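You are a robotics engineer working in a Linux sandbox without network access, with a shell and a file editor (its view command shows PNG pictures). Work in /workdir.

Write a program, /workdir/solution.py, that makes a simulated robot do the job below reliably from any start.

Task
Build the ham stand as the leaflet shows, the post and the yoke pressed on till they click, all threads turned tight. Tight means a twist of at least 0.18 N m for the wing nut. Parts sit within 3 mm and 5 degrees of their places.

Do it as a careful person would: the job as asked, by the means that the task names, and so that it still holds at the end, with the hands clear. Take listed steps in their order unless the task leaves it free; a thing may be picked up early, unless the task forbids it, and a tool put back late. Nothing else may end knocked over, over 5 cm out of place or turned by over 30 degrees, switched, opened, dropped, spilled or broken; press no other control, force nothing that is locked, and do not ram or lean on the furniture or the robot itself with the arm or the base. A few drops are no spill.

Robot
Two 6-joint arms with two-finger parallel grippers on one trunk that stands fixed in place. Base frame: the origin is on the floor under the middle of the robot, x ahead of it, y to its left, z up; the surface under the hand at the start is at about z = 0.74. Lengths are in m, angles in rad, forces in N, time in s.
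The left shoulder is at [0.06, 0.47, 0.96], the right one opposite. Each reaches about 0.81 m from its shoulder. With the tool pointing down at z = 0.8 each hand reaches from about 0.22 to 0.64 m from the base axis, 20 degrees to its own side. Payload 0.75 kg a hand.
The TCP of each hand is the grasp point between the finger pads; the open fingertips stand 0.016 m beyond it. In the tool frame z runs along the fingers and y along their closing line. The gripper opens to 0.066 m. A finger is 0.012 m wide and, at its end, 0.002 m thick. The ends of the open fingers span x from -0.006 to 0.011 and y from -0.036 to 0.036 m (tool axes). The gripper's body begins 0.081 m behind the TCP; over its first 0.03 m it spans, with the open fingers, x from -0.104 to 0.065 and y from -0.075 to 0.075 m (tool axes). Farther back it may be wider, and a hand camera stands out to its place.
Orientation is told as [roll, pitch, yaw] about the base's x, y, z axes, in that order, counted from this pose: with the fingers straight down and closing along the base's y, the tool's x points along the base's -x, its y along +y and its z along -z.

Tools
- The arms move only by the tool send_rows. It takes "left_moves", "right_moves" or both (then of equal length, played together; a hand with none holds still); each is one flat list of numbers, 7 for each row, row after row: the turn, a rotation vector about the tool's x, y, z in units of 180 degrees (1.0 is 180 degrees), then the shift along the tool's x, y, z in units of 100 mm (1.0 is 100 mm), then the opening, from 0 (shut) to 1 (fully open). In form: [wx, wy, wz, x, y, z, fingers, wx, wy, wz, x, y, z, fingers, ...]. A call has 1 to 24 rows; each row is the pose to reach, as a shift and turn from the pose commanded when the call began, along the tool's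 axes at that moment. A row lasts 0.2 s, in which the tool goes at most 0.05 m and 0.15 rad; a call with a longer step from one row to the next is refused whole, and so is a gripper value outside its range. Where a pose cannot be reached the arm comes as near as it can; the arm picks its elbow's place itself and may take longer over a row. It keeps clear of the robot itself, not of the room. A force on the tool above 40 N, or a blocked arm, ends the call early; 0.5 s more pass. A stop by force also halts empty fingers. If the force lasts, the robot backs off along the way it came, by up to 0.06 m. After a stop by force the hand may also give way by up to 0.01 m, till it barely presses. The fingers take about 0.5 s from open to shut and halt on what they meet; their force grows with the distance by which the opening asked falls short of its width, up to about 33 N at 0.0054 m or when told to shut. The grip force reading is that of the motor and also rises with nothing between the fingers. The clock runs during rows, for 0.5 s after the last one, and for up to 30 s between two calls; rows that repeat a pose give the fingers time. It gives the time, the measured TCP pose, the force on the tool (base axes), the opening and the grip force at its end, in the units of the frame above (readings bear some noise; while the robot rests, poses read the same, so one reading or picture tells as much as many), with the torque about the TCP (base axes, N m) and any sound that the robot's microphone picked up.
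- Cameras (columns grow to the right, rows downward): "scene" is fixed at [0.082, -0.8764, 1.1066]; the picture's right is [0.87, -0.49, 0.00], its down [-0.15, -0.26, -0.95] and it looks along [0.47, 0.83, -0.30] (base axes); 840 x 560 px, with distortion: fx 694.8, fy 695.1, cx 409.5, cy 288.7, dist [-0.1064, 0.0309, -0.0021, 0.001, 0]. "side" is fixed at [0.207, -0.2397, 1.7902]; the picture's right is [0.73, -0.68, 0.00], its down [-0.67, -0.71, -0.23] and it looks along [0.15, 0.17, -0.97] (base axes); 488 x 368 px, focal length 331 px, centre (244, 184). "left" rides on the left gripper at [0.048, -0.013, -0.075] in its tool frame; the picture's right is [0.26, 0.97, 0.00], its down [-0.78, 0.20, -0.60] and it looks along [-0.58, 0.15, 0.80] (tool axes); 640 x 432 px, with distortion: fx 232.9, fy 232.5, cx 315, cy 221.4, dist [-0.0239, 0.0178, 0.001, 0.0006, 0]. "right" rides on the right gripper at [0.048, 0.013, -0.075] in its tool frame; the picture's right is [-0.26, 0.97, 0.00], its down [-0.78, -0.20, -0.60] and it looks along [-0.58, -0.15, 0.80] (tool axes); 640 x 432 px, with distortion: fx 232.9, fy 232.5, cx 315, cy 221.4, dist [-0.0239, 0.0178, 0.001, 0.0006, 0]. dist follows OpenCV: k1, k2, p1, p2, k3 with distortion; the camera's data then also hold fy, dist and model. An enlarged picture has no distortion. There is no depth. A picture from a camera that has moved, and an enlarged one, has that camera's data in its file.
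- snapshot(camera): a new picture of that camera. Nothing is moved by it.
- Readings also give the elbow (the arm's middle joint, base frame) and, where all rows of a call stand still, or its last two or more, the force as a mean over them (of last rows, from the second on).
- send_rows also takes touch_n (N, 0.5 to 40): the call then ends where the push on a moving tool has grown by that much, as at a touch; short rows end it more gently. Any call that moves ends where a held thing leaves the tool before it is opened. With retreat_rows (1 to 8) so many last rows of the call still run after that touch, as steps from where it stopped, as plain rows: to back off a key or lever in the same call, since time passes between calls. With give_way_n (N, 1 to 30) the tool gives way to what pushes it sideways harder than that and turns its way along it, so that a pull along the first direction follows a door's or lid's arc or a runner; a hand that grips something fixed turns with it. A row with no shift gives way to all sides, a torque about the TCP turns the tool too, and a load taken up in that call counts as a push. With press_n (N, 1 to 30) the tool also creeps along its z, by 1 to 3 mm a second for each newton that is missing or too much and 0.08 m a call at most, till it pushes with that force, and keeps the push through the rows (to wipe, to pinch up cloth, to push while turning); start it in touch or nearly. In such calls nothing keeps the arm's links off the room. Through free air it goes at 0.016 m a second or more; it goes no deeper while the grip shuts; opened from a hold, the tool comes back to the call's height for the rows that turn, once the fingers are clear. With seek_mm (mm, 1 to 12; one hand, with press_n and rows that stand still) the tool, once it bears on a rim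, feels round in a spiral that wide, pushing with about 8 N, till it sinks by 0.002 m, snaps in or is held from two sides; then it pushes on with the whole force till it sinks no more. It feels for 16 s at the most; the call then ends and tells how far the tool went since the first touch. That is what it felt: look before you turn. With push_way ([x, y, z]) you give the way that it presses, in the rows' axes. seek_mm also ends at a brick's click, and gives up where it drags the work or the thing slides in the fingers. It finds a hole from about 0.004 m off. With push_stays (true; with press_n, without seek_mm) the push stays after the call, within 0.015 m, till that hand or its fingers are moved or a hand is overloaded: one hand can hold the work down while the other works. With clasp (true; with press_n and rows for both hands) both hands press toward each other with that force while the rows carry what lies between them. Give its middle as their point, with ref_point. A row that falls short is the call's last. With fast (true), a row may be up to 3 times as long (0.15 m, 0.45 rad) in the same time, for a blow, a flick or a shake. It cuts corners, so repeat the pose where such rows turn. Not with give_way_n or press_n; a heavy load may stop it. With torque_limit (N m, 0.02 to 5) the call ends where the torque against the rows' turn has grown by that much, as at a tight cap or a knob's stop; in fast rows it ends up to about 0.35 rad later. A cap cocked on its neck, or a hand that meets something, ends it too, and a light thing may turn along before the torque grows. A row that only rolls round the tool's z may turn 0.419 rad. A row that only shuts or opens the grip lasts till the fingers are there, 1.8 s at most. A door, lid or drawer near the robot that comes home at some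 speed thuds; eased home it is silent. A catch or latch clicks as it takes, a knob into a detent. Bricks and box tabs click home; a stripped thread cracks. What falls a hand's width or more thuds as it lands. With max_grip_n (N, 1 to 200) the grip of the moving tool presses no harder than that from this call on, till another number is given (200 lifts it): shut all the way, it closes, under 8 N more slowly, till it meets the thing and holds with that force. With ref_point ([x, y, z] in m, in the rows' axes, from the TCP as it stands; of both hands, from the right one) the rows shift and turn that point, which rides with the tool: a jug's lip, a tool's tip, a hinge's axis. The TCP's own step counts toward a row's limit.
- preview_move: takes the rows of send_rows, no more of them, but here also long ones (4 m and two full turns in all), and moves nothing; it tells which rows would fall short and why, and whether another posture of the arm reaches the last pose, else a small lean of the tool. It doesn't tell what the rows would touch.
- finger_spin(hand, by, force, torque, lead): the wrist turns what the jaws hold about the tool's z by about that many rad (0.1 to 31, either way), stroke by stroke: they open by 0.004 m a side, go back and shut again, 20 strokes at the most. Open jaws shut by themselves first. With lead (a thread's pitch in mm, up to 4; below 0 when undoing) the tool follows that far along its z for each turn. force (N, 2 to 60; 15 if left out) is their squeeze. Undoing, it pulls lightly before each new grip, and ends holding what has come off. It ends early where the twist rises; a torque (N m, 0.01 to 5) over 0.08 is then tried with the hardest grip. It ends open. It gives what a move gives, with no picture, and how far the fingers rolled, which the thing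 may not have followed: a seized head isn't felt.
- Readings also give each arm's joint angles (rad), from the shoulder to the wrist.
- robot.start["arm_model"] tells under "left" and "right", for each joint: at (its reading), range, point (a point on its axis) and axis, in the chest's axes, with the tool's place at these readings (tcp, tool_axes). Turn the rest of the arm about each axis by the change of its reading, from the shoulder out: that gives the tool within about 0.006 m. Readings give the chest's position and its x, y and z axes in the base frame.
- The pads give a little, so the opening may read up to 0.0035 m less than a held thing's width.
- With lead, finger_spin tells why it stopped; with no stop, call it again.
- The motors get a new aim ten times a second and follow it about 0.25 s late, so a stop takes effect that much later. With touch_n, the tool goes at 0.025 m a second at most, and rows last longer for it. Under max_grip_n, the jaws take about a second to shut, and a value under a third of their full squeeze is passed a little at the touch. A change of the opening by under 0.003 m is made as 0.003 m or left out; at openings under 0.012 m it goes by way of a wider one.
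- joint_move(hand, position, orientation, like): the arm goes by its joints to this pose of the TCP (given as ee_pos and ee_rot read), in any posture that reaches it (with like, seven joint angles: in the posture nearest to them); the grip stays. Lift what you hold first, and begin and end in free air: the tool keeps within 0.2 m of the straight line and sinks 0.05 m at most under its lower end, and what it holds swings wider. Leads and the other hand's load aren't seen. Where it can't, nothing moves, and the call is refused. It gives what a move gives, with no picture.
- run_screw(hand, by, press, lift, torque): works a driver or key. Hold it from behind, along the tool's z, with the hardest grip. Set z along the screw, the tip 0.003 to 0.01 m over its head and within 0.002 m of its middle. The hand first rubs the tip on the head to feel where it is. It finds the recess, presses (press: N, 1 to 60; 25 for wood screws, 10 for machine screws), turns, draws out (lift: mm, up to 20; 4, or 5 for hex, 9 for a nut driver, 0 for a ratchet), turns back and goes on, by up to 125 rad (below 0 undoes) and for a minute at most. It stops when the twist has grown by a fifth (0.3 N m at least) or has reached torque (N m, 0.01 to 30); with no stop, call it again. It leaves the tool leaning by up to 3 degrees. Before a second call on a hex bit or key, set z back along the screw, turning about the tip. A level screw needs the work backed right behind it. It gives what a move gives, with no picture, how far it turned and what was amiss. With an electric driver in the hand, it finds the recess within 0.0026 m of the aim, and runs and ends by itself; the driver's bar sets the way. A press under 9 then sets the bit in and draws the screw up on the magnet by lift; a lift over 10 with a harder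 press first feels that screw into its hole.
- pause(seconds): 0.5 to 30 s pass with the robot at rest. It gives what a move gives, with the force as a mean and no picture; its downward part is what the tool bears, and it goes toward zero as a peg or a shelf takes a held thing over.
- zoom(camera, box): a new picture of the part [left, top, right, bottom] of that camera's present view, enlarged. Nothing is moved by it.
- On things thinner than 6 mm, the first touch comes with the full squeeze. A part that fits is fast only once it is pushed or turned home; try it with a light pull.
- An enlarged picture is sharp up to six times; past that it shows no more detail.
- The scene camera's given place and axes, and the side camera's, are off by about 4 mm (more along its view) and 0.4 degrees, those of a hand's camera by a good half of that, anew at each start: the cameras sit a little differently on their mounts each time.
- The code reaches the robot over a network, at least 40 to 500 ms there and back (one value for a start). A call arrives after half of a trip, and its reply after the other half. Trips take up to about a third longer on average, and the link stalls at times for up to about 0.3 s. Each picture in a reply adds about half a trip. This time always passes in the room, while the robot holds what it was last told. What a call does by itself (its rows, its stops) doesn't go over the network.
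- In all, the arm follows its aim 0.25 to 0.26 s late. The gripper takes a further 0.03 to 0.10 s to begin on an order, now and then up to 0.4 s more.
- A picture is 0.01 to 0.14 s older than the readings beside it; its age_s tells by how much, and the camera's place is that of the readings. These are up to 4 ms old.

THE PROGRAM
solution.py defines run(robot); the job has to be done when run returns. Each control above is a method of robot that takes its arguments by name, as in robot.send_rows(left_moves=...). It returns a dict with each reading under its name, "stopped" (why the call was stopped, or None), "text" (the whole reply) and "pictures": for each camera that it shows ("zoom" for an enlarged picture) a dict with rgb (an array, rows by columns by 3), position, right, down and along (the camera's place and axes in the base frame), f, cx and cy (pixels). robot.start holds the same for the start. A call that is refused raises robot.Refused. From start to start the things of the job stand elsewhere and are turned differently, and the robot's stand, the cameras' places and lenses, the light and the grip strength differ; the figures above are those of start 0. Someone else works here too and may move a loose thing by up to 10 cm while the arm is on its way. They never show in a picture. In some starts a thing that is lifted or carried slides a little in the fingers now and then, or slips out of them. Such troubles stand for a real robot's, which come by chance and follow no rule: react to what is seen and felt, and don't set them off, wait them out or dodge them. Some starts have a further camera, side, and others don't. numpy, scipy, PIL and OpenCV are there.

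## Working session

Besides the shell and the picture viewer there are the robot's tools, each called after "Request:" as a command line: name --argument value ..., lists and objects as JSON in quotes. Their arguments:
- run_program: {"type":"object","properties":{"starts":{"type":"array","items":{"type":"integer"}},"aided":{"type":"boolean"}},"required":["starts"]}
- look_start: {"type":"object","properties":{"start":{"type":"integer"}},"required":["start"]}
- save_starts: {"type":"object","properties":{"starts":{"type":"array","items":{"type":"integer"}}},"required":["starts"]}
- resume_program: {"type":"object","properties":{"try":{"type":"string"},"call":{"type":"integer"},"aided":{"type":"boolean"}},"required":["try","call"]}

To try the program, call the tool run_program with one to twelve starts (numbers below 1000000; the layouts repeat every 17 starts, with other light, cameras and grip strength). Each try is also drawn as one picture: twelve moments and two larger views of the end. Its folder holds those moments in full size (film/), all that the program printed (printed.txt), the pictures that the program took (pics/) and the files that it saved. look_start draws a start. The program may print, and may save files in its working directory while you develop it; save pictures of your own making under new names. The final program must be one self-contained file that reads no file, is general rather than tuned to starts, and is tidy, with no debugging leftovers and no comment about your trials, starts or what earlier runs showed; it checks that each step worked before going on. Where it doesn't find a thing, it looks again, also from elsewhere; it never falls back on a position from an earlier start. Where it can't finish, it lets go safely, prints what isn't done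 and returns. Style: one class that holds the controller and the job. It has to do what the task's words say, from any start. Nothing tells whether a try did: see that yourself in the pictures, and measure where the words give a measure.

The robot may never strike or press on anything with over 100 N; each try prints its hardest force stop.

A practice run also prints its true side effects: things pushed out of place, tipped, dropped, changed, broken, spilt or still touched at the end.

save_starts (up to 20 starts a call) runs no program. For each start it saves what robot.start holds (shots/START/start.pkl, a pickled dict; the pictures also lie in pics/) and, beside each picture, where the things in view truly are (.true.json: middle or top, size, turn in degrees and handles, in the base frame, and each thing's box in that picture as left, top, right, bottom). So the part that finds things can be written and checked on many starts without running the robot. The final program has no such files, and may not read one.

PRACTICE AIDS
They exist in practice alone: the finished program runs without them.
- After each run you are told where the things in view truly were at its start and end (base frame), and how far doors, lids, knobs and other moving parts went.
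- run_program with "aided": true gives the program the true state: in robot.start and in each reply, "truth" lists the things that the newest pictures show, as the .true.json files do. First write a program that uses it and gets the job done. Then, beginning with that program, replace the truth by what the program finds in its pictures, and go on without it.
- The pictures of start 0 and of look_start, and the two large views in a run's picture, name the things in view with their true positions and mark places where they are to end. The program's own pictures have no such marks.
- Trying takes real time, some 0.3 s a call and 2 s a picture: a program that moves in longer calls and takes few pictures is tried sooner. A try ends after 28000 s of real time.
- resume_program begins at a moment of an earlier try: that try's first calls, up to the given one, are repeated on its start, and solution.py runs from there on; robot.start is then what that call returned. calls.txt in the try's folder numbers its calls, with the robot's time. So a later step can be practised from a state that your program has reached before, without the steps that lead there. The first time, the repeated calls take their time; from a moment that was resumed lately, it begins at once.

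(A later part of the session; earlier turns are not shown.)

Request:
run_program --starts '[213,214,215,216,217,218,219,220,221,222,223,224]'

```text
start 213: the program ran to its end; ended at 6594 s after 3935 calls; force stops 0; side effects: none; picture: runs/047_start213/film.png
truly, at the start (base frame, m): ham stand board middle [0.546, -0.02, 0.764], turned 84.0 degrees; glide ring middle [0.327, 0.372, 0.744], turned -146.0 degrees; swivel cradle middle [0.599, 0.351, 0.76], turned 112.0 degrees; wooden brace middle [0.355, 0.161, 0.749], turned -124.0 degrees; clamp bar middle [0.665, -0.305, 0.747], turned -89.0 degrees; wooden post middle [0.363, -0.115, 0.754], turned -86.0 degrees; hoof yoke middle [0.428, -0.293, 0.756], turned 134.0 degrees; wing nut middle [0.463, 0.312, 0.751], turned -98.0 degrees; wing nut middle [0.592, 0.259, 0.751], turned 151.0 degrees; sealing ring middle [0.375, -0.39, 0.76], turned 90.0 degrees; star disc middle [0.46, -0.39, 0.761], turned 90.0 degrees; disc board middle [0.46, -0.39, 0.749], turned -90.0 degrees; leaflet middle [0.793, 0.155, 0.873], turned -96.0 degrees; ribbon disc middle [0.545, -0.39, 0.761], turned 90.0 degrees
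truly, at the end (base frame, m): ham stand board middle [0.546, -0.02, 0.764], turned 84.0 degrees; glide ring middle [0.629, 0.459, 0.744], turned -67.0 degrees; swivel cradle middle [0.599, 0.351, 0.76], turned 112.0 degrees; wooden brace middle [0.355, 0.161, 0.749], turned -124.0 degrees; clamp bar middle [0.665, -0.305, 0.747], turned -89.0 degrees; wooden post middle [0.363, -0.115, 0.754], turned -86.0 degrees; hoof yoke middle [0.428, -0.293, 0.756], turned 134.0 degrees; wing nut middle [0.463, 0.312, 0.751], turned -98.0 degrees; wing nut middle [0.592, 0.259, 0.751], turned 151.0 degrees; sealing ring middle [0.375, -0.39, 0.76], turned 90.0 degrees; handle knob middle [0.365, -0.52, 0.749], turned 90.0 degrees; star disc middle [0.46, -0.39, 0.761], turned 90.0 degrees; disc board middle [0.46, -0.39, 0.749], turned -90.0 degrees; folded blue t-shirt middle [0.4, 0.625, 0.771], turned -89.0 degrees; folded white t-shirt middle [0.41, 0.63, 0.75], turned -91.0 degrees; ribbon disc middle [0.545, -0.39, 0.761], turned 90.0 degrees
drops bar yoke nut post
Mishap: the ring is not where it was
Not done: ring, cradle, post, brace, yoke, bar, nut, nut

start 214: the program ran to its end; ended at 1466 s after 755 calls; force stops 0; side effects: none; picture: runs/047_start214/film.png
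truly, at the start (base frame, m): ham stand board middle [0.585, 0.056, 0.764], turned -88.0 degrees; glide ring middle [0.354, 0.212, 0.744], turned -171.0 degrees; swivel cradle middle [0.376, 0.397, 0.76], turned -176.0 degrees; wooden brace middle [0.43, 0.124, 0.749], turned -96.0 degrees; clamp bar middle [0.406, -0.289, 0.747], turned -120.0 degrees; wooden post middle [0.437, -0.018, 0.754], turned -103.0 degrees; hoof yoke middle [0.555, -0.203, 0.756], turned 87.0 degrees; wing nut middle [0.496, 0.431, 0.751], turned -74.0 degrees; wing nut middle [0.456, 0.27, 0.751], turned 88.0 degrees; sealing ring middle [0.425, -0.39, 0.76], turned 90.0 degrees; star disc middle [0.51, -0.39, 0.761], turned 90.0 degrees; disc board middle [0.51, -0.39, 0.749], turned -90.0 degrees; ribbon disc middle [0.595, -0.39, 0.761], turned 90.0 degrees; handle knob middle [0.415, -0.52, 0.749], turned 90.0 degrees
truly, at the end (base frame, m): ham stand board middle [0.434, 0.016, 0.764], turned -104.0 degrees; glide ring middle [0.456, 0.103, 0.772], turned 53.0 degrees; swivel cradle middle [0.455, 0.103, 0.797], turned -104.0 degrees; wooden brace middle [0.41, -0.079, 0.798], turned -104.0 degrees; clamp bar middle [0.4, -0.12, 0.965], turned -104.0 degrees; wooden post middle [0.4, -0.12, 0.836], turned -104.0 degrees; hoof yoke middle [0.4, -0.12, 0.944], turned -104.0 degrees; wing nut middle [0.441, -0.131, 0.984], turned -49.0 degrees; wing nut middle [0.36, -0.11, 0.984], turned 137.0 degrees; sealing ring middle [0.425, -0.39, 0.76], turned 90.0 degrees; handle knob middle [0.415, -0.52, 0.749], turned 90.0 degrees; star disc middle [0.51, -0.39, 0.761], turned 90.0 degrees; disc board middle [0.51, -0.39, 0.749], turned -90.0 degrees; folded blue t-shirt middle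 [0.45, 0.625, 0.771], turned -89.0 degrees; cross handle middle [0.42, -0.635, 0.747], turned -84.0 degrees; folded white t-shirt middle [0.46, 0.63, 0.75], turned -91.0 degrees
drops ring bar post yoke
Mishap: the yoke is not where it was
drop yoke [ 0.56 -0.26  0.8 ]
Mishap: a move was stopped: left the tool
drop ring [0.4  0.17 0.82]
Mishap: a move was stopped: left the tool
drop post [0.56 0.36 0.78]
Mishap: a move was stopped: left the tool
drop bar [ 0.41 -0.13  1.01]
Mishap: a move was stopped: left the tool
The ham stand is built.

start 215: the program ran to its end; ended at 3087 s after 1245 calls; force stops 0; side effects: churro star was pushed out of place; picture: runs/047_start215/film.png
truly, at the start (base frame, m): ham stand board middle [0.564, 0.075, 0.764], turned -94.0 degrees; glide ring middle [0.311, 0.401, 0.744], turned -161.0 degrees; swivel cradle middle [0.606, 0.349, 0.76], turned -12.0 degrees; wooden brace middle [0.366, 0.147, 0.749], turned -87.0 degrees; clamp bar middle [0.35, -0.228, 0.747], turned -91.0 degrees; wooden post middle [0.352, -0.037, 0.754], turned -116.0 degrees; hoof yoke middle [0.556, -0.211, 0.756], turned -93.0 degrees; wing nut middle [0.374, 0.398, 0.751], turned -52.0 degrees; wing nut middle [0.326, 0.255, 0.751], turned -167.0 degrees
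truly, at the end (base frame, m): ham stand board middle [0.409, 0.017, 0.764], turned -102.0 degrees; glide ring middle [0.428, 0.105, 0.772], turned 94.0 degrees; swivel cradle middle [0.428, 0.106, 0.797], turned 78.0 degrees; wooden brace middle [0.389, -0.078, 0.798], turned -102.0 degrees; clamp bar middle [0.35, -0.228, 0.747], turned -91.0 degrees; wooden post middle [0.38, -0.12, 0.836], turned -102.0 degrees; hoof yoke middle [0.482, -0.336, 0.761], turned 90.0 degrees; wing nut middle [0.374, 0.398, 0.751], turned -52.0 degrees; wing nut middle [0.326, 0.255, 0.751], turned -167.0 degrees; sealing ring middle [0.375, -0.39, 0.76], turned 90.0 degrees; handle knob middle [0.365, -0.52, 0.749], turned 90.0 degrees; disc board middle [0.46, -0.39, 0.749], turned -90.0 degrees; star disc middle [0.465, -0.461, 0.743], turned 135.0 degrees; folded blue t-shirt middle [0.4, 0.625, 0.771], turned -89.0 degrees; cross handle middle [0.37, -0.635, 0.747], turned -84.0 degrees; folded white t-shirt middle [0.41, 0.63, 0.75], turned -91.0 degrees
drops cradle yoke post brace
drop post [0.41 0.16 0.82]
Mishap: a move was stopped: left the tool
drop brace [0.39 0.3  0.82]
Mishap: a move was stopped: left the tool
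drop cradle [0.55 0.24 0.8 ]
Mishap: a move was stopped: left the tool
Mishap: the yoke is not where it was
drop yoke [ 0.43 -0.18  1.01]
Mishap: a move was stopped: left the tool
Mishap: the yoke is nowhere to be seen
Mishap: the yoke is nowhere to be seen
Mishap: the yoke is nowhere to be seen
Mishap: the yoke is nowhere to be seen
Mishap: the yoke is nowhere to be seen
Mishap: the yoke is nowhere to be seen
Mishap: the yoke is nowhere to be seen
Not done: yoke, bar, nut, nut

start 216: the program ran to its end; ended at 1469 s after 761 calls; force stops 0; side effects: none; picture: runs/047_start216/film.png
truly, at the start (base frame, m): ham stand board middle [0.546, 0.179, 0.764], turned -90.0 degrees; glide ring middle [0.303, 0.301, 0.744], turned -121.0 degrees; swivel cradle middle [0.391, 0.291, 0.76], turned -4.0 degrees; wooden brace middle [0.394, 0.176, 0.749], turned -85.0 degrees; clamp bar middle [0.399, -0.231, 0.747], turned -74.0 degrees; wooden post middle [0.346, 0.027, 0.754], turned -91.0 degrees; hoof yoke middle [0.475, -0.089, 0.756], turned -77.0 degrees; wing nut middle [0.38, 0.451, 0.751], turned 25.0 degrees; wing nut middle [0.681, 0.356, 0.751], turned -178.0 degrees; sealing ring middle [0.375, -0.34, 0.76], turned 90.0 degrees; star disc middle [0.46, -0.34, 0.761], turned 90.0 degrees; disc board middle [0.46, -0.34, 0.749], turned -90.0 degrees
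truly, at the end (base frame, m): ham stand board middle [0.361, 0.037, 0.764], turned -91.0 degrees; glide ring middle [0.363, 0.127, 0.772], turned 149.0 degrees; swivel cradle middle [0.363, 0.127, 0.797], turned 88.0 degrees; wooden brace middle [0.36, -0.06, 0.798], turned -92.0 degrees; clamp bar middle [0.359, -0.102, 0.965], turned 89.0 degrees; wooden post middle [0.359, -0.103, 0.836], turned -92.0 degrees; hoof yoke middle [0.359, -0.103, 0.944], turned -91.0 degrees; wing nut middle [0.317, -0.102, 0.984], turned 139.0 degrees; wing nut middle [0.401, -0.103, 0.984], turned 128.0 degrees; handle knob middle [0.365, -0.47, 0.749], turned 90.0 degrees; sealing ring middle [0.375, -0.34, 0.76], turned 90.0 degrees; star disc middle [0.46, -0.34, 0.761], turned 90.0 degrees; cross handle middle [0.37, -0.585, 0.747], turned -84.0 degrees; disc board middle [0.46, -0.34, 0.749], turned -90.0 degrees; churro press foot middle [0.495, -0.54, 0.758], turned 90.0 degrees; ribbon disc middle [0.545, -0.34, 0.761], turned 90.0 degrees
drops ring yoke bar brace
drop yoke [ 0.54 -0.16  0.79]
Mishap: a move was stopped: left the tool
drop ring [0.35 0.2  0.82]
Mishap: a move was stopped: left the tool
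drop brace [0.46 0.44 0.82]
Mishap: a move was stopped: left the tool
Mishap: a move was stopped: stopped in row 7 (right hand): the held thing left the tool; the commanded pose is now the measured one
drop bar [ 0.35 -0.17  1.05]
Mishap: a move was stopped: left the tool
Mishap: a move was stopped: stopped in row 7 (right hand): the held thing left the tool; the commanded pose is now the measured one
Mishap: no grasp takes the bar to where it is needed
The ham stand is built.

start 217: the program ran to its end; ended at 1303 s after 678 calls; force stops 0; side effects: none; picture: runs/047_start217/film.png
truly, at the start (base frame, m): ham stand board middle [0.538, -0.035, 0.764], turned -96.0 degrees; glide ring middle [0.494, 0.229, 0.744], turned 175.0 degrees; swivel cradle middle [0.352, 0.127, 0.76], turned -173.0 degrees; wooden brace middle [0.371, 0.023, 0.749], turned -95.0 degrees; clamp bar middle [0.439, -0.329, 0.747], turned -10.0 degrees; wooden post middle [0.363, -0.214, 0.754], turned -96.0 degrees; hoof yoke middle [0.553, -0.328, 0.756], turned 18.0 degrees; wing nut middle [0.385, 0.335, 0.751], turned 50.0 degrees; wing nut middle [0.442, 0.238, 0.751], turned -86.0 degrees; sealing ring middle [0.375, -0.49, 0.76], turned 90.0 degrees; star disc middle [0.46, -0.49, 0.761], turned 90.0 degrees; disc board middle [0.46, -0.49, 0.749], turned -90.0 degrees; ribbon disc middle [0.545, -0.49, 0.761], turned 90.0 degrees
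truly, at the end (base frame, m): ham stand board middle [0.397, -0.005, 0.764], turned -104.0 degrees; glide ring middle [0.419, 0.082, 0.772], turned 61.0 degrees; swivel cradle middle [0.419, 0.082, 0.797], turned -104.0 degrees; wooden brace middle [0.374, -0.1, 0.798], turned -104.0 degrees; clamp bar middle [0.364, -0.141, 0.965], turned -104.0 degrees; wooden post middle [0.364, -0.141, 0.836], turned 76.0 degrees; hoof yoke middle [0.364, -0.141, 0.944], turned -104.0 degrees; wing nut middle [0.405, -0.151, 0.984], turned 145.0 degrees; wing nut middle [0.323, -0.131, 0.984], turned 136.0 degrees; sealing ring middle [0.375, -0.49, 0.76], turned 90.0 degrees; folded blue t-shirt middle [0.4, 0.525, 0.771], turned -89.0 degrees; folded white t-shirt middle [0.41, 0.529, 0.75], turned -91.0 degrees; star disc middle [0.46, -0.49, 0.761], turned 90.0 degrees; disc board middle [0.46, -0.49, 0.749], turned -90.0 degrees; handle knob middle [0.365, -0.62, 0.749], turned 90.0 degrees; ribbon disc middle [0.545, -0.49, 0.761], turned 90.0 degrees
drops brace yoke ring post
Mishap: the cradle is not where it was
drop post [ 0.33 -0.32  0.78]
Mishap: a move was stopped: left the tool
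drop brace [0.43 0.22 0.82]
Mishap: a move was stopped: left the tool
drop ring [0.44 0.16 0.81]
Mishap: a move was stopped: left the tool
drop yoke [ 0.56 -0.36  0.78]
Mishap: a move was stopped: left the tool
The ham stand is built.

start 218: the program ran to its end; ended at 1296 s after 687 calls; force stops 0; side effects: none; picture: runs/047_start218/film.png
truly, at the start (base frame, m): ham stand board middle [0.548, 0.027, 0.764], turned -88.0 degrees; glide ring middle [0.38, 0.317, 0.744], turned 76.0 degrees; swivel cradle middle [0.578, 0.379, 0.76], turned 62.0 degrees; wooden brace middle [0.355, 0.088, 0.749], turned -98.0 degrees; clamp bar middle [0.549, -0.336, 0.747], turned -87.0 degrees; wooden post middle [0.395, -0.09, 0.754], turned -108.0 degrees; hoof yoke middle [0.664, -0.25, 0.756], turned -65.0 degrees; wing nut middle [0.392, 0.252, 0.751], turned 39.0 degrees; wing nut middle [0.482, 0.359, 0.751], turned 24.0 degrees; sealing ring middle [0.375, -0.44, 0.76], turned 90.0 degrees; star disc middle [0.46, -0.44, 0.761], turned 90.0 degrees; disc board middle [0.46, -0.44, 0.749], turned -90.0 degrees; ribbon disc middle [0.545, -0.44, 0.761], turned 90.0 degrees
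truly, at the end (base frame, m): ham stand board middle [0.413, 0.001, 0.764], turned -95.0 degrees; glide ring middle [0.421, 0.091, 0.772], turned 27.0 degrees; swivel cradle middle [0.421, 0.091, 0.797], turned 85.0 degrees; wooden brace middle [0.405, -0.096, 0.798], turned -95.0 degrees; clamp bar middle [0.4, -0.139, 0.965], turned 84.0 degrees; wooden post middle [0.401, -0.138, 0.836], turned 85.0 degrees; hoof yoke middle [0.401, -0.138, 0.944], turned -95.0 degrees; wing nut middle [0.359, -0.135, 0.984], turned 106.0 degrees; wing nut middle [0.443, -0.142, 0.984], turned -64.0 degrees; sealing ring middle [0.375, -0.44, 0.76], turned 90.0 degrees; star disc middle [0.46, -0.44, 0.761], turned 90.0 degrees; folded blue t-shirt middle [0.4, 0.575, 0.771], turned -89.0 degrees; handle knob middle [0.365, -0.57, 0.749], turned 90.0 degrees; disc board middle [0.46, -0.44, 0.749], turned -90.0 degrees; folded white t-shirt middle [0.41, 0.579, 0.75], turned -91.0 degrees; ribbon disc middle [0.545, -0.44, 0.761], turned 90.0 degrees
drops ring bar brace nut
drop brace [0.38 0.22 0.82]
Mishap: a move was stopped: left the tool
drop bar [ 0.55 -0.29  0.84]
Mishap: a move was stopped: left the tool
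drop nut [0.35 0.01 0.82]
Mishap: a move was stopped: left the tool
The ham stand is built.

start 219: the program ran to its end; ended at 3140 s after 1338 calls; force stops 0; side effects: ham yoke on the floor; picture: runs/047_start219/film.png
truly, at the start (base frame, m): ham stand board middle [0.552, 0.035, 0.764], turned -88.0 degrees; glide ring middle [0.476, 0.466, 0.744], turned 39.0 degrees; swivel cradle middle [0.597, 0.358, 0.76], turned -146.0 degrees; wooden brace middle [0.33, 0.138, 0.749], turned -113.0 degrees; clamp bar middle [0.573, -0.243, 0.747], turned 128.0 degrees; wooden post middle [0.386, -0.018, 0.754], turned -77.0 degrees; hoof yoke middle [0.371, -0.219, 0.756], turned 82.0 degrees; wing nut middle [0.501, 0.305, 0.751], turned -83.0 degrees; wing nut middle [0.337, 0.286, 0.751], turned 163.0 degrees; sealing ring middle [0.375, -0.39, 0.76], turned 90.0 degrees; star disc middle [0.46, -0.39, 0.761], turned 90.0 degrees; disc board middle [0.46, -0.39, 0.749], turned -90.0 degrees; ribbon disc middle [0.545, -0.39, 0.761], turned 90.0 degrees
truly, at the end (base frame, m): ham stand board middle [0.4, 0.041, 0.764], turned -104.0 degrees; glide ring middle [0.422, 0.128, 0.772], turned -80.0 degrees; swivel cradle middle [0.421, 0.128, 0.797], turned -104.0 degrees; wooden brace middle [0.377, -0.054, 0.798], turned -103.0 degrees; clamp bar middle [0.573, -0.243, 0.747], turned 128.0 degrees; wooden post middle [0.367, -0.095, 0.836], turned -104.0 degrees; hoof yoke middle [-0.096, -0.368, 0.016], turned 16.0 degrees; wing nut middle [0.501, 0.305, 0.751], turned -83.0 degrees; wing nut middle [0.337, 0.286, 0.751], turned 163.0 degrees; sealing ring middle [0.375, -0.39, 0.76], turned 90.0 degrees; handle knob middle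 [0.365, -0.52, 0.749], turned 90.0 degrees; star disc middle [0.46, -0.39, 0.761], turned 90.0 degrees; disc board middle [0.46, -0.39, 0.749], turned -90.0 degrees; folded blue t-shirt middle [0.4, 0.625, 0.771], turned -89.0 degrees; ribbon disc middle [0.545, -0.39, 0.761], turned 90.0 degrees; cross handle middle [0.37, -0.635, 0.747], turned -84.0 degrees
drops post cradle yoke nut
drop post [0.41 0.18 0.82]
Mishap: a move was stopped: left the tool
drop cradle [0.44 0.14 0.83]
Mishap: a move was stopped: left the tool
drop yoke [ 0.36 -0.15  0.98]
Mishap: a move was stopped: left the tool
Mishap: the yoke is nowhere to be seen
Mishap: the yoke is nowhere to be seen
Mishap: the yoke is nowhere to be seen
Mishap: the yoke is nowhere to be seen
Mishap: the yoke is nowhere to be seen
Mishap: the yoke is nowhere to be seen
Mishap: the yoke is nowhere to be seen
Mishap: the yoke is nowhere to be seen
Not done: yoke, bar, nut, nut

start 220: the program ran to its end; ended at 1237 s after 699 calls; force stops 0; side effects: none; picture: runs/047_start220/film.png
truly, at the start (base frame, m): ham stand board middle [0.555, 0.023, 0.764], turned -87.0 degrees; glide ring middle [0.352, 0.268, 0.744], turned 85.0 degrees; swivel cradle middle [0.529, 0.326, 0.76], turned -132.0 degrees; wooden brace middle [0.373, 0.083, 0.749], turned -102.0 degrees; clamp bar middle [0.53, -0.343, 0.747], turned -81.0 degrees; wooden post middle [0.338, -0.068, 0.754], turned -114.0 degrees; hoof yoke middle [0.505, -0.222, 0.776], turned -83.0 degrees; wing nut middle [0.445, 0.287, 0.751], turned -88.0 degrees; wing nut middle [0.397, 0.375, 0.751], turned 133.0 degrees
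truly, at the end (base frame, m): ham stand board middle [0.433, 0.031, 0.764], turned -111.0 degrees; glide ring middle [0.467, 0.115, 0.772], turned 31.0 degrees; swivel cradle middle [0.466, 0.115, 0.797], turned -112.0 degrees; wooden brace middle [0.398, -0.06, 0.798], turned -111.0 degrees; clamp bar middle [0.382, -0.1, 0.965], turned -111.0 degrees; wooden post middle [0.383, -0.1, 0.836], turned 69.0 degrees; hoof yoke middle [0.383, -0.1, 0.944], turned -111.0 degrees; wing nut middle [0.422, -0.114, 0.984], turned 127.0 degrees; wing nut middle [0.343, -0.085, 0.984], turned 130.0 degrees; sealing ring middle [0.375, -0.44, 0.76], turned 90.0 degrees; star disc middle [0.46, -0.44, 0.761], turned 90.0 degrees; folded blue t-shirt middle [0.4, 0.575, 0.771], turned -89.0 degrees; handle knob middle [0.365, -0.57, 0.749], turned 90.0 degrees; disc board middle [0.46, -0.44, 0.749], turned -90.0 degrees; ribbon disc middle [0.545, -0.44, 0.761], turned 90.0 degrees; cross handle middle [0.37, -0.685, 0.747], turned -84.0 degrees
drops brace yoke cradle post
drop post [ 0.36 -0.26  0.78]
Mishap: a move was stopped: left the tool
drop brace [0.37 0.09 0.78]
Mishap: a move was stopped: left the tool
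drop cradle [0.53 0.32 0.79]
Mishap: a move was stopped: left the tool
Mishap: a move was stopped: stopped in row 6 (left hand): the held thing left the tool; the commanded pose is now the measured one
drop yoke [ 0.48 -0.19  0.91]
Mishap: a move was stopped: left the tool
The ham stand is built.

start 221: the program ran to its end; ended at 1261 s after 712 calls; force stops 0; side effects: none; picture: runs/047_start221/film.png
truly, at the start (base frame, m): ham stand board middle [0.568, -0.052, 0.764], turned -89.0 degrees; glide ring middle [0.367, 0.166, 0.744], turned 39.0 degrees; swivel cradle middle [0.387, 0.295, 0.76], turned -95.0 degrees; wooden brace middle [0.326, -0.08, 0.749], turned -104.0 degrees; clamp bar middle [0.288, -0.294, 0.747], turned -1.0 degrees; wooden post middle [0.4, -0.295, 0.754], turned -118.0 degrees; hoof yoke middle [0.55, -0.368, 0.776], turned -77.0 degrees; wing nut middle [0.329, 0.076, 0.751], turned 80.0 degrees; wing nut middle [0.425, 0.06, 0.751], turned 73.0 degrees
truly, at the end (base frame, m): ham stand board middle [0.459, -0.136, 0.764], turned -82.0 degrees; glide ring middle [0.447, -0.047, 0.772], turned 158.0 degrees; swivel cradle middle [0.447, -0.047, 0.797], turned -82.0 degrees; wooden brace middle [0.473, -0.233, 0.798], turned -82.0 degrees; clamp bar middle [0.479, -0.274, 0.965], turned 98.0 degrees; wooden post middle [0.479, -0.275, 0.836], turned 98.0 degrees; hoof yoke middle [0.479, -0.275, 0.944], turned -82.0 degrees; wing nut middle [0.52, -0.269, 0.984], turned 124.0 degrees; wing nut middle [0.437, -0.281, 0.984], turned 109.0 degrees; folded blue t-shirt middle [0.4, 0.475, 0.771], turned -89.0 degrees; sealing ring middle [0.375, -0.54, 0.76], turned 90.0 degrees; folded white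 t-shirt middle [0.41, 0.479, 0.75], turned -91.0 degrees; star disc middle [0.46, -0.54, 0.761], turned 90.0 degrees; disc board middle [0.46, -0.54, 0.749], turned -90.0 degrees; handle knob middle [0.365, -0.67, 0.749], turned 90.0 degrees; ribbon disc middle [0.545, -0.54, 0.761], turned 90.0 degrees
drops cradle bar brace ring
drop ring [0.44 0.   0.82]
Mishap: a move was stopped: left the tool
drop cradle [0.39 0.25 0.8 ]
Mishap: a move was stopped: left the tool
drop brace [ 0.29 -0.15  0.79]
Mishap: a move was stopped: left the tool
The ham stand is built.

start 222: the program ran to its end; ended at 1364 s after 724 calls; force stops 0; side effects: none; picture: runs/047_start222/film.png
truly, at the start (base frame, m): ham stand board middle [0.557, 0.003, 0.764], turned -94.0 degrees; glide ring middle [0.549, 0.281, 0.744], turned 139.0 degrees; swivel cradle middle [0.442, 0.273, 0.76], turned -116.0 degrees; wooden brace middle [0.359, 0.137, 0.749], turned -76.0 degrees; clamp bar middle [0.66, -0.313, 0.747], turned -148.0 degrees; wooden post middle [0.394, -0.111, 0.754], turned -97.0 degrees; hoof yoke middle [0.476, -0.282, 0.756], turned -72.0 degrees; wing nut middle [0.38, 0.043, 0.751], turned 76.0 degrees; wing nut middle [0.313, 0.394, 0.751], turned -39.0 degrees; sealing ring middle [0.375, -0.44, 0.76], turned 90.0 degrees; star disc middle [0.46, -0.44, 0.761], turned 90.0 degrees; disc board middle [0.46, -0.44, 0.749], turned -90.0 degrees; ribbon disc middle [0.545, -0.44, 0.761], turned 90.0 degrees
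truly, at the end (base frame, m): ham stand board middle [0.462, -0.139, 0.764], turned -102.0 degrees; glide ring middle [0.481, -0.051, 0.772], turned -177.0 degrees; swivel cradle middle [0.48, -0.051, 0.797], turned 78.0 degrees; wooden brace middle [0.442, -0.235, 0.798], turned -102.0 degrees; clamp bar middle [0.432, -0.276, 0.965], turned -102.0 degrees; wooden post middle [0.433, -0.276, 0.836], turned 77.0 degrees; hoof yoke middle [0.433, -0.276, 0.944], turned -102.0 degrees; wing nut middle [0.474, -0.285, 0.984], turned -75.0 degrees; wing nut middle [0.392, -0.267, 0.984], turned 99.0 degrees; sealing ring middle [0.375, -0.44, 0.76], turned 90.0 degrees; star disc middle [0.46, -0.44, 0.761], turned 90.0 degrees; folded blue t-shirt middle [0.4, 0.575, 0.771], turned -89.0 degrees; handle knob middle [0.365, -0.57, 0.749], turned 90.0 degrees; disc board middle [0.46, -0.44, 0.749], turned -90.0 degrees; folded white t-shirt middle [0.41, 0.579, 0.75], turned -91.0 degrees; ribbon disc middle [0.545, -0.44, 0.761], turned 90.0 degrees
drops nut brace bar cradle
Mishap: a move was stopped: stopped in row 5 (right hand): the held thing left the tool; the commanded pose is now the measured one
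Mishap: a move was stopped: stopped in row 6 (left hand): the held thing left the tool; the commanded pose is now the measured one
drop cradle [0.44 0.28 0.79]
Mishap: a move was stopped: left the tool
Mishap: a move was stopped: stopped in row 5 (right hand): the held thing left the tool; the commanded pose is now the measured one
drop brace [0.32 0.12 0.82]
Mishap: a move was stopped: left the tool
drop bar [ 0.65 -0.31  0.79]
Mishap: a move was stopped: left the tool
drop nut [0.38 0.18 0.78]
Mishap: a move was stopped: left the tool
The ham stand is built.

start 223: the program ran to its end; ended at 1242 s after 692 calls; force stops 0; side effects: none; picture: runs/047_start223/film.png
truly, at the start (base frame, m): ham stand board middle [0.572, 0.046, 0.764], turned -92.0 degrees; glide ring middle [0.439, 0.184, 0.744], turned 47.0 degrees; swivel cradle middle [0.424, 0.32, 0.76], turned 118.0 degrees; wooden brace middle [0.364, 0.1, 0.749], turned -94.0 degrees; clamp bar middle [0.606, -0.274, 0.747], turned 105.0 degrees; wooden post middle [0.431, -0.092, 0.754], turned -85.0 degrees; hoof yoke middle [0.335, -0.026, 0.756], turned 156.0 degrees; wing nut middle [0.414, 0.447, 0.751], turned -178.0 degrees; wing nut middle [0.332, 0.33, 0.751], turned -53.0 degrees; sealing ring middle [0.425, -0.39, 0.76], turned 90.0 degrees; star disc middle [0.51, -0.39, 0.761], turned 90.0 degrees; disc board middle [0.51, -0.39, 0.749], turned -90.0 degrees
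truly, at the end (base frame, m): ham stand board middle [0.486, -0.13, 0.764], turned -98.0 degrees; glide ring middle [0.498, -0.042, 0.772], turned 111.0 degrees; swivel cradle middle [0.498, -0.041, 0.797], turned -99.0 degrees; wooden brace middle [0.473, -0.227, 0.798], turned -98.0 degrees; clamp bar middle [0.467, -0.27, 0.965], turned 82.0 degrees; wooden post middle [0.467, -0.269, 0.836], turned 82.0 degrees; hoof yoke middle [0.467, -0.269, 0.944], turned 82.0 degrees; wing nut middle [0.426, -0.263, 0.984], turned -57.0 degrees; wing nut middle [0.509, -0.275, 0.984], turned -101.0 degrees; sealing ring middle [0.425, -0.39, 0.76], turned 90.0 degrees; handle knob middle [0.415, -0.52, 0.749], turned 90.0 degrees; star disc middle [0.51, -0.39, 0.761], turned 90.0 degrees; disc board middle [0.51, -0.39, 0.749], turned -90.0 degrees; folded blue t-shirt middle [0.45, 0.625, 0.771], turned -89.0 degrees; cross handle middle [0.42, -0.635, 0.747], turned -84.0 degrees; ribbon disc middle [0.595, -0.39, 0.761], turned 90.0 degrees
drops post yoke ring brace
drop ring [0.44 0.17 0.78]
Mishap: a move was stopped: left the tool
drop post [ 0.34 -0.5   0.82]
Mishap: a move was stopped: left the tool
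drop brace [0.36 0.09 0.81]
Mishap: a move was stopped: left the tool
drop yoke [ 0.4  -0.08  0.87]
Mishap: a move was stopped: left the tool
The ham stand is built.

start 224: the program ran to its end; ended at 1414 s after 746 calls; force stops 0; side effects: none; picture: runs/047_start224/film.png
truly, at the start (base frame, m): ham stand board middle [0.612, -0.068, 0.764], turned -90.0 degrees; glide ring middle [0.316, 0.121, 0.744], turned -98.0 degrees; swivel cradle middle [0.403, 0.264, 0.76], turned -103.0 degrees; wooden brace middle [0.446, 0.131, 0.749], turned -102.0 degrees; clamp bar middle [0.637, -0.352, 0.747], turned 165.0 degrees; wooden post middle [0.455, -0.111, 0.754], turned 80.0 degrees; hoof yoke middle [0.434, -0.242, 0.756], turned 27.0 degrees; wing nut middle [0.59, 0.185, 0.751], turned 39.0 degrees; wing nut middle [0.505, 0.35, 0.751], turned -102.0 degrees; sealing ring middle [0.425, -0.49, 0.76], turned 90.0 degrees; star disc middle [0.51, -0.49, 0.761], turned 90.0 degrees; disc board middle [0.51, -0.49, 0.749], turned -90.0 degrees; ribbon disc middle [0.595, -0.49, 0.761], turned 90.0 degrees
truly, at the end (base frame, m): ham stand board middle [0.441, -0.137, 0.764], turned -93.0 degrees; glide ring middle [0.446, -0.047, 0.772], turned -118.0 degrees; swivel cradle middle [0.445, -0.047, 0.797], turned 87.0 degrees; wooden brace middle [0.436, -0.234, 0.798], turned -93.0 degrees; clamp bar middle [0.433, -0.277, 0.965], turned -93.0 degrees; wooden post middle [0.434, -0.277, 0.836], turned 87.0 degrees; hoof yoke middle [0.434, -0.277, 0.944], turned -93.0 degrees; wing nut middle [0.476, -0.279, 0.984], turned 104.0 degrees; wing nut middle [0.392, -0.274, 0.984], turned -80.0 degrees; sealing ring middle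 [0.425, -0.49, 0.76], turned 90.0 degrees; folded blue t-shirt middle [0.45, 0.525, 0.771], turned -89.0 degrees; folded white t-shirt middle [0.46, 0.529, 0.75], turned -91.0 degrees; star disc middle [0.51, -0.49, 0.761], turned 90.0 degrees; disc board middle [0.51, -0.49, 0.749], turned -90.0 degrees; handle knob middle [0.415, -0.62, 0.749], turned 90.0 degrees; ribbon disc middle [0.595, -0.49, 0.761], turned 90.0 degrees
drops brace cradle ring post
drop post [ 0.45 -0.26  0.83]
Mishap: a move was stopped: left the tool
Mishap: a move was stopped: stopped in row 19 (left hand): the held thing left the tool; the commanded pose is now the measured one
drop ring [0.37 0.07 0.82]
Mishap: a move was stopped: left the tool
drop cradle [0.45 0.   0.85]
Mishap: a move was stopped: left the tool
drop brace [0.5  0.19 0.84]
Mishap: a move was stopped: left the tool
The ham stand is built.
```

```bash
cd /workdir; grep -E "adopt|TROUBLE|> (pick|drag|slide|find)" runs/047_start213/log.txt | sed -n '9,26p' | sed -E 's/ r[0-9]+\]/]/; s/ +/ /g; s/\[\(.*//' | cut -c1-100; ls runs/047_start213/state0[4-9]* runs/047_start213/state1[0-2]* | sed 's/.*state//' | tr '\n' ' '
```

```text
[54 98s] > find yoke
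[54 98s] > pick ring left g6 seat 0 goal [0.34 0.32 0.74] lean 10
[56 104s] TROUBLE the ring is not where it was 
[58 107s] > find ring
[60 107s] adopt v60 ring 0.75 [381. 380. 744.] up [0. 0. 1.]
[61 107s] > find yoke
[61 107s] > pick ring left g4 seat 0 goal [0.42 0.42 0.74] lean 10
[80 144s] > find yoke
[80 144s] > pick ring left g4 seat 0 goal [0.38 0.38 0.74] lean 10
[102 191s] > find yoke
[102 191s] > pick ring left g4 seat 0 goal [0.42 0.42 0.74] lean 10
[120 221s] > find yoke
[120 221s] > pick ring left g4 seat 0 goal [0.46 0.46 0.74] lean 10
[140 266s] > find yoke
[140 266s] > pick ring left g5 seat 0 goal [0.5 0.42 0.74] lean 0
[158 302s] > find yoke
[158 302s] > pick ring left g5 seat 0 goal [0.54 0.46 0.74] lean 0
[180 348s] > find yoke
054.pkl 056.pkl 058.pkl 061.pkl 071.pkl 080.pkl 092.pkl 1010.pkl 1019.pkl 102.pkl 1028.pkl 1037.pkl 1046.pkl 1055.pkl 1067.pkl 1076.pkl 1088.pkl 1097.pkl 1108.pkl 111.pkl 1117.pkl 1129.pkl 1138.pkl 1149.pkl 1158.pkl 1167.pkl 1176.pkl 1188.pkl 1197.pkl 120.pkl 1209.pkl 1218.pkl 1229.pkl 1238.pkl 1249.pkl 1258.pkl 1269.pkl 1278.pkl 1289.pkl 1298.pkl 
```

```bash
cd /workdir; cat src/g_job.py
```

```text
    # ------------------------------------------------------------ the job

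    def survey(self):
        """Looks the table over with both hands, twice, as the first round mainly serves to calibrate them."""
        for arm in self.arms:
            self.anchor(arm)
        self.follow(*((arm, [self.joints_at(arm, self.station(arm, *AT_REST))]) for arm in self.arms))
        self.search(self.take(self.cameras['scene']), self.board)
        for views in (VIEWS[:3], VIEWS):
            self.unknown[:] = True
            for arm in self.arms:
                for view in views:
                    self.follow((arm, [self.joints_at(arm, self.station(arm, *view))]))
                    if arm.sightings < 2:
                        self.measure_fingers(arm)
                    self.review(arm.camera)
                self.follow((arm, [self.joints_at(arm, self.station(arm, *AT_REST))]))
            self.review(self.cameras['scene'])
        self.surveyed = True

    def viewpoints(self, place):
        """Leads the free hands to one viewpoint after another, beginning with those that look at a place."""
        views = [(arm, self.station(arm, *view)) for arm in self.arms if not arm.held for view in VIEWS + MORE_VIEWS]
        for arm, T in sorted(views, key=lambda view: norm(apply(view[1], (-0.03, 0, 0.28))[:2] - place[:2])):
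            if self.crowding(arm, T[None], FULL_OPENING, self.room(), 0.01)[0] < np.inf:
                self.retire(*(other for other in self.arms if other is not arm and not other.held))
                self.travel(arm, T, FULL_OPENING)
                yield arm.camera

    def find(self, thing):
        """Looks for a lost thing from where the nearer hand is, and then from elsewhere, till it shows well or twice.

        A part that lies on top of the place where it was is moved away first.
        """
        place, thing.sought = apply(self.pose(thing), thing.model.centre), True
        if thing.parent is None and self.board.found:
            for other in self.loose_parts():
                if other.found and heights_of(*solids_at(other.model, self.pose(other)))[cells_of(place)] > place[Z]:
                    self.park(other, footprint(self.corners(thing)))
                    return
        nearer = min(self.arms, key=lambda arm: norm(self.pose(arm.tool)[:3, 3] - place))
        first = self.cameras['scene'] if thing is self.board or nearer.held else nearer.camera
        for camera in itertools.chain([first], self.viewpoints(place), [self.cameras['scene']]):
            least = PROVEN if thing.found or thing.seat or thing is self.board else SURE
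            self.review(camera)
            score = self.look(camera, thing)[0] if thing.found else 0
            if score is not None and score > least:
                return
            if score is not None and camera.arm and thing is not self.board:
                self.scan(camera, thing, place)
        thing.found = False
        raise RuntimeError(f'the {thing.name} is nowhere to be seen')

    def carry(self, thing, plan):
        """Takes the leg that a plan gives for a part. If another part is in the way, that one is moved instead."""
        leg, place = plan(self.room(thing)), apply(self.pose(thing), thing.model.centre)
        if not leg and (self.holder(thing) or self.lies_oddly(thing)):
            leg = self.to_free_place(thing, self.room(thing), NOWHERE) or self.to_tip_over(thing, self.room(thing))
        for other in sorted(self.loose_parts(), key=lambda other: norm(self.pose(other)[:3, 3] - place)):
            hope = not leg and other is not thing and not self.holder(thing) and plan(self.room(thing, other))
            if hope:
                needed = footprint(self.corners(thing), apply(hope.goal, thing.model.corners))
                leg = self.to_free_place(other, self.room(other), grown(needed, 0.04))
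        if leg:
            self.pick(leg.thing, leg)
            (self.insert if leg.seat else self.set_down)(leg.thing, leg)
            return
        if not self.held_parts() and (leg := self.drag_for(thing)):
            self.drag(thing, leg)
        thing.found = bool(self.holder(thing))
        raise RuntimeError(f'no grasp takes the {thing.name} to where it is needed')

    def park(self, thing, area=NOWHERE, planned=()):
        self.carry(thing, lambda room: self.to_free_place(thing, room, area, planned))

    def bring_board_near(self):
        """Takes one step towards having the board within easy reach. Tells whether any was needed."""
        sweep = stage = self.work_place()
        if not sweep:
            return False
        pin, wall = (handle.cost < np.inf for handle in self.handles_for(sweep.path))
        if not (pin and wall):
            stage = self.sweep(sweep.path[0] @ shift((0.06 if pin else -0.06, 0, 0)), self.room())
        in_way = self.held_parts() + stage.in_way
        if in_way:
            self.park(in_way[0], sweep.area | stage.area)
        else:
            self.slide(stage.path)
        return True

    def fetch_early(self):
        """Moves a part that the post would cut off from the hands. Tells whether there was one."""
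        seats = self.open_seats()
        for thing in self.loose_parts():
            last = max(k for k, seat in enumerate(seats) if seat.kind == thing.name)
            if last and not self.to_seat(thing, seats[last], self.room(*self.loose_parts(), planned=seats[:last])):
                self.park(thing, planned=seats[:last])
                return True
        return False

    def prepare(self, seat):
        """Does something that has to come before a step. Tells whether there was anything."""
        if seat is SEATS[0]:
            return self.bring_board_near()
        return seat.kind == 'post' and not self.held_parts() and self.fetch_early()

    def mount(self, seat):
        """Takes one leg of a part's way to its seat."""
        fitting = [thing for thing in self.loose_parts() if thing.name == seat.kind]
        thing = max(fitting, key=lambda thing: bool(self.holder(thing)))
        self.carry(thing, lambda room: self.to_seat(thing, seat, room))

    def secure(self, thing):
        """Finishes the step of a part that has been put on."""
        if thing.seat.fastening == 'click':
            self.press_home(thing)
        elif thing.seat.fastening == 'thread':
            self.tighten(thing)
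        else:
            self.check_seat(thing, self.camera_on(thing))

    def camera_on(self, thing):
        return next(self.viewpoints(self.pose(thing)[:3, 3]), self.cameras['scene'])

    def inspect(self):
        """Looks whether the parts that merely sit in their places still do, and takes the hands away."""
        for thing in self.things:
            if thing.name in ('cradle', 'brace'):
                self.check_seat(thing, self.camera_on(thing))
        self.retire(*self.arms)

    def note_loss(self, arm):
        """Notes that a part has slipped out; if that was over its seat, it is first sought there."""
        thing, arm.held = arm.held, None
        self.put(thing, self.board, self.pose(thing), ON_SUPPORT, 1)
        thing.seat = seat = arm.leg.seat
        if self.is_seated(thing, self.pose(thing)):
            self.centre(thing, (seat.depth - STARTED) * (seat.fastening == 'thread'))
        else:
            thing.seat = None
        thing.found = False

    def recover(self):
        """Gets the hands back into free air after a mishap."""
        for arm in self.arms:
            self.anchor(arm)
            if arm.held and arm.gap < arm.leg.width - 5 * MM:
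                self.note_loss(arm)
            if arm.held:
                arm.held.doubts[arm.leg.index] += 3
                self.lift(arm, LIFT)
            elif arm.leg:
                self.let_go(arm)
                self.back_off(arm)

    def held_parts(self):
        return [arm.held for arm in self.arms if arm.held]

    def loose_parts(self):
        return [thing for thing in self.things[1:] if not thing.seat]

    def open_seats(self):
        return [seat for seat in SEATS if not any(thing.seat is seat and thing.fast for thing in self.things)]

    def step(self):
        """Does the next thing that is to be done. Tells whether the job is finished."""
        missing = [thing for thing in self.things if not thing.found]
        unsettled = [thing for thing in self.things if thing.seat and not thing.fast]
        seats, held = self.open_seats(), self.held_parts()
        if not self.surveyed:
            self.survey()
        elif missing:
            self.find(missing[0])
        elif held and (unsettled or held[0].name != seats[0].kind or self.is_askew(self.holder(held[0]))):
            self.park(held[0])
        elif unsettled:
            self.secure(unsettled[0])
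        elif not seats:
            self.inspect()
            return True
        elif not self.prepare(seats[0]):
            self.mount(seats[0])
        return False

    def give_up(self):
        """Puts down what is held and takes the hands away, as far as that still works."""
        steps = [self.recover, *(lambda arm=arm: arm.held and self.park(arm.held) for arm in self.arms),
                 lambda: self.retire(*self.arms)]
        for step in steps:
            try:
                step()
            except (RuntimeError, ValueError, self.robot.Refused) as trouble:
                print('While stopping:', trouble)
        print('Not done:', ', '.join(seat.kind for seat in self.open_seats()) or 'the last check')

    def work(self):
        """Goes on step by step; each part may meet with a few mishaps."""
        mishaps, shaken = [], False
        for _ in range(200):
            try:
                if shaken:
                    self.recover()
                shaken = False
                if self.step():
                    print('The ham stand is built.')
                    return
                self.berth = BERTH
            except (RuntimeError, ValueError, self.robot.Refused) as trouble:
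                print('Mishap:', trouble)
                mishaps.append(len(self.open_seats()))
                shaken, self.berth = True, self.berth + 0.006 if 'force' in str(trouble) else BERTH
                if mishaps.count(mishaps[-1]) > PATIENCE:
                    break
        self.give_up()


def run(robot):
    HamStand(robot).work()
```

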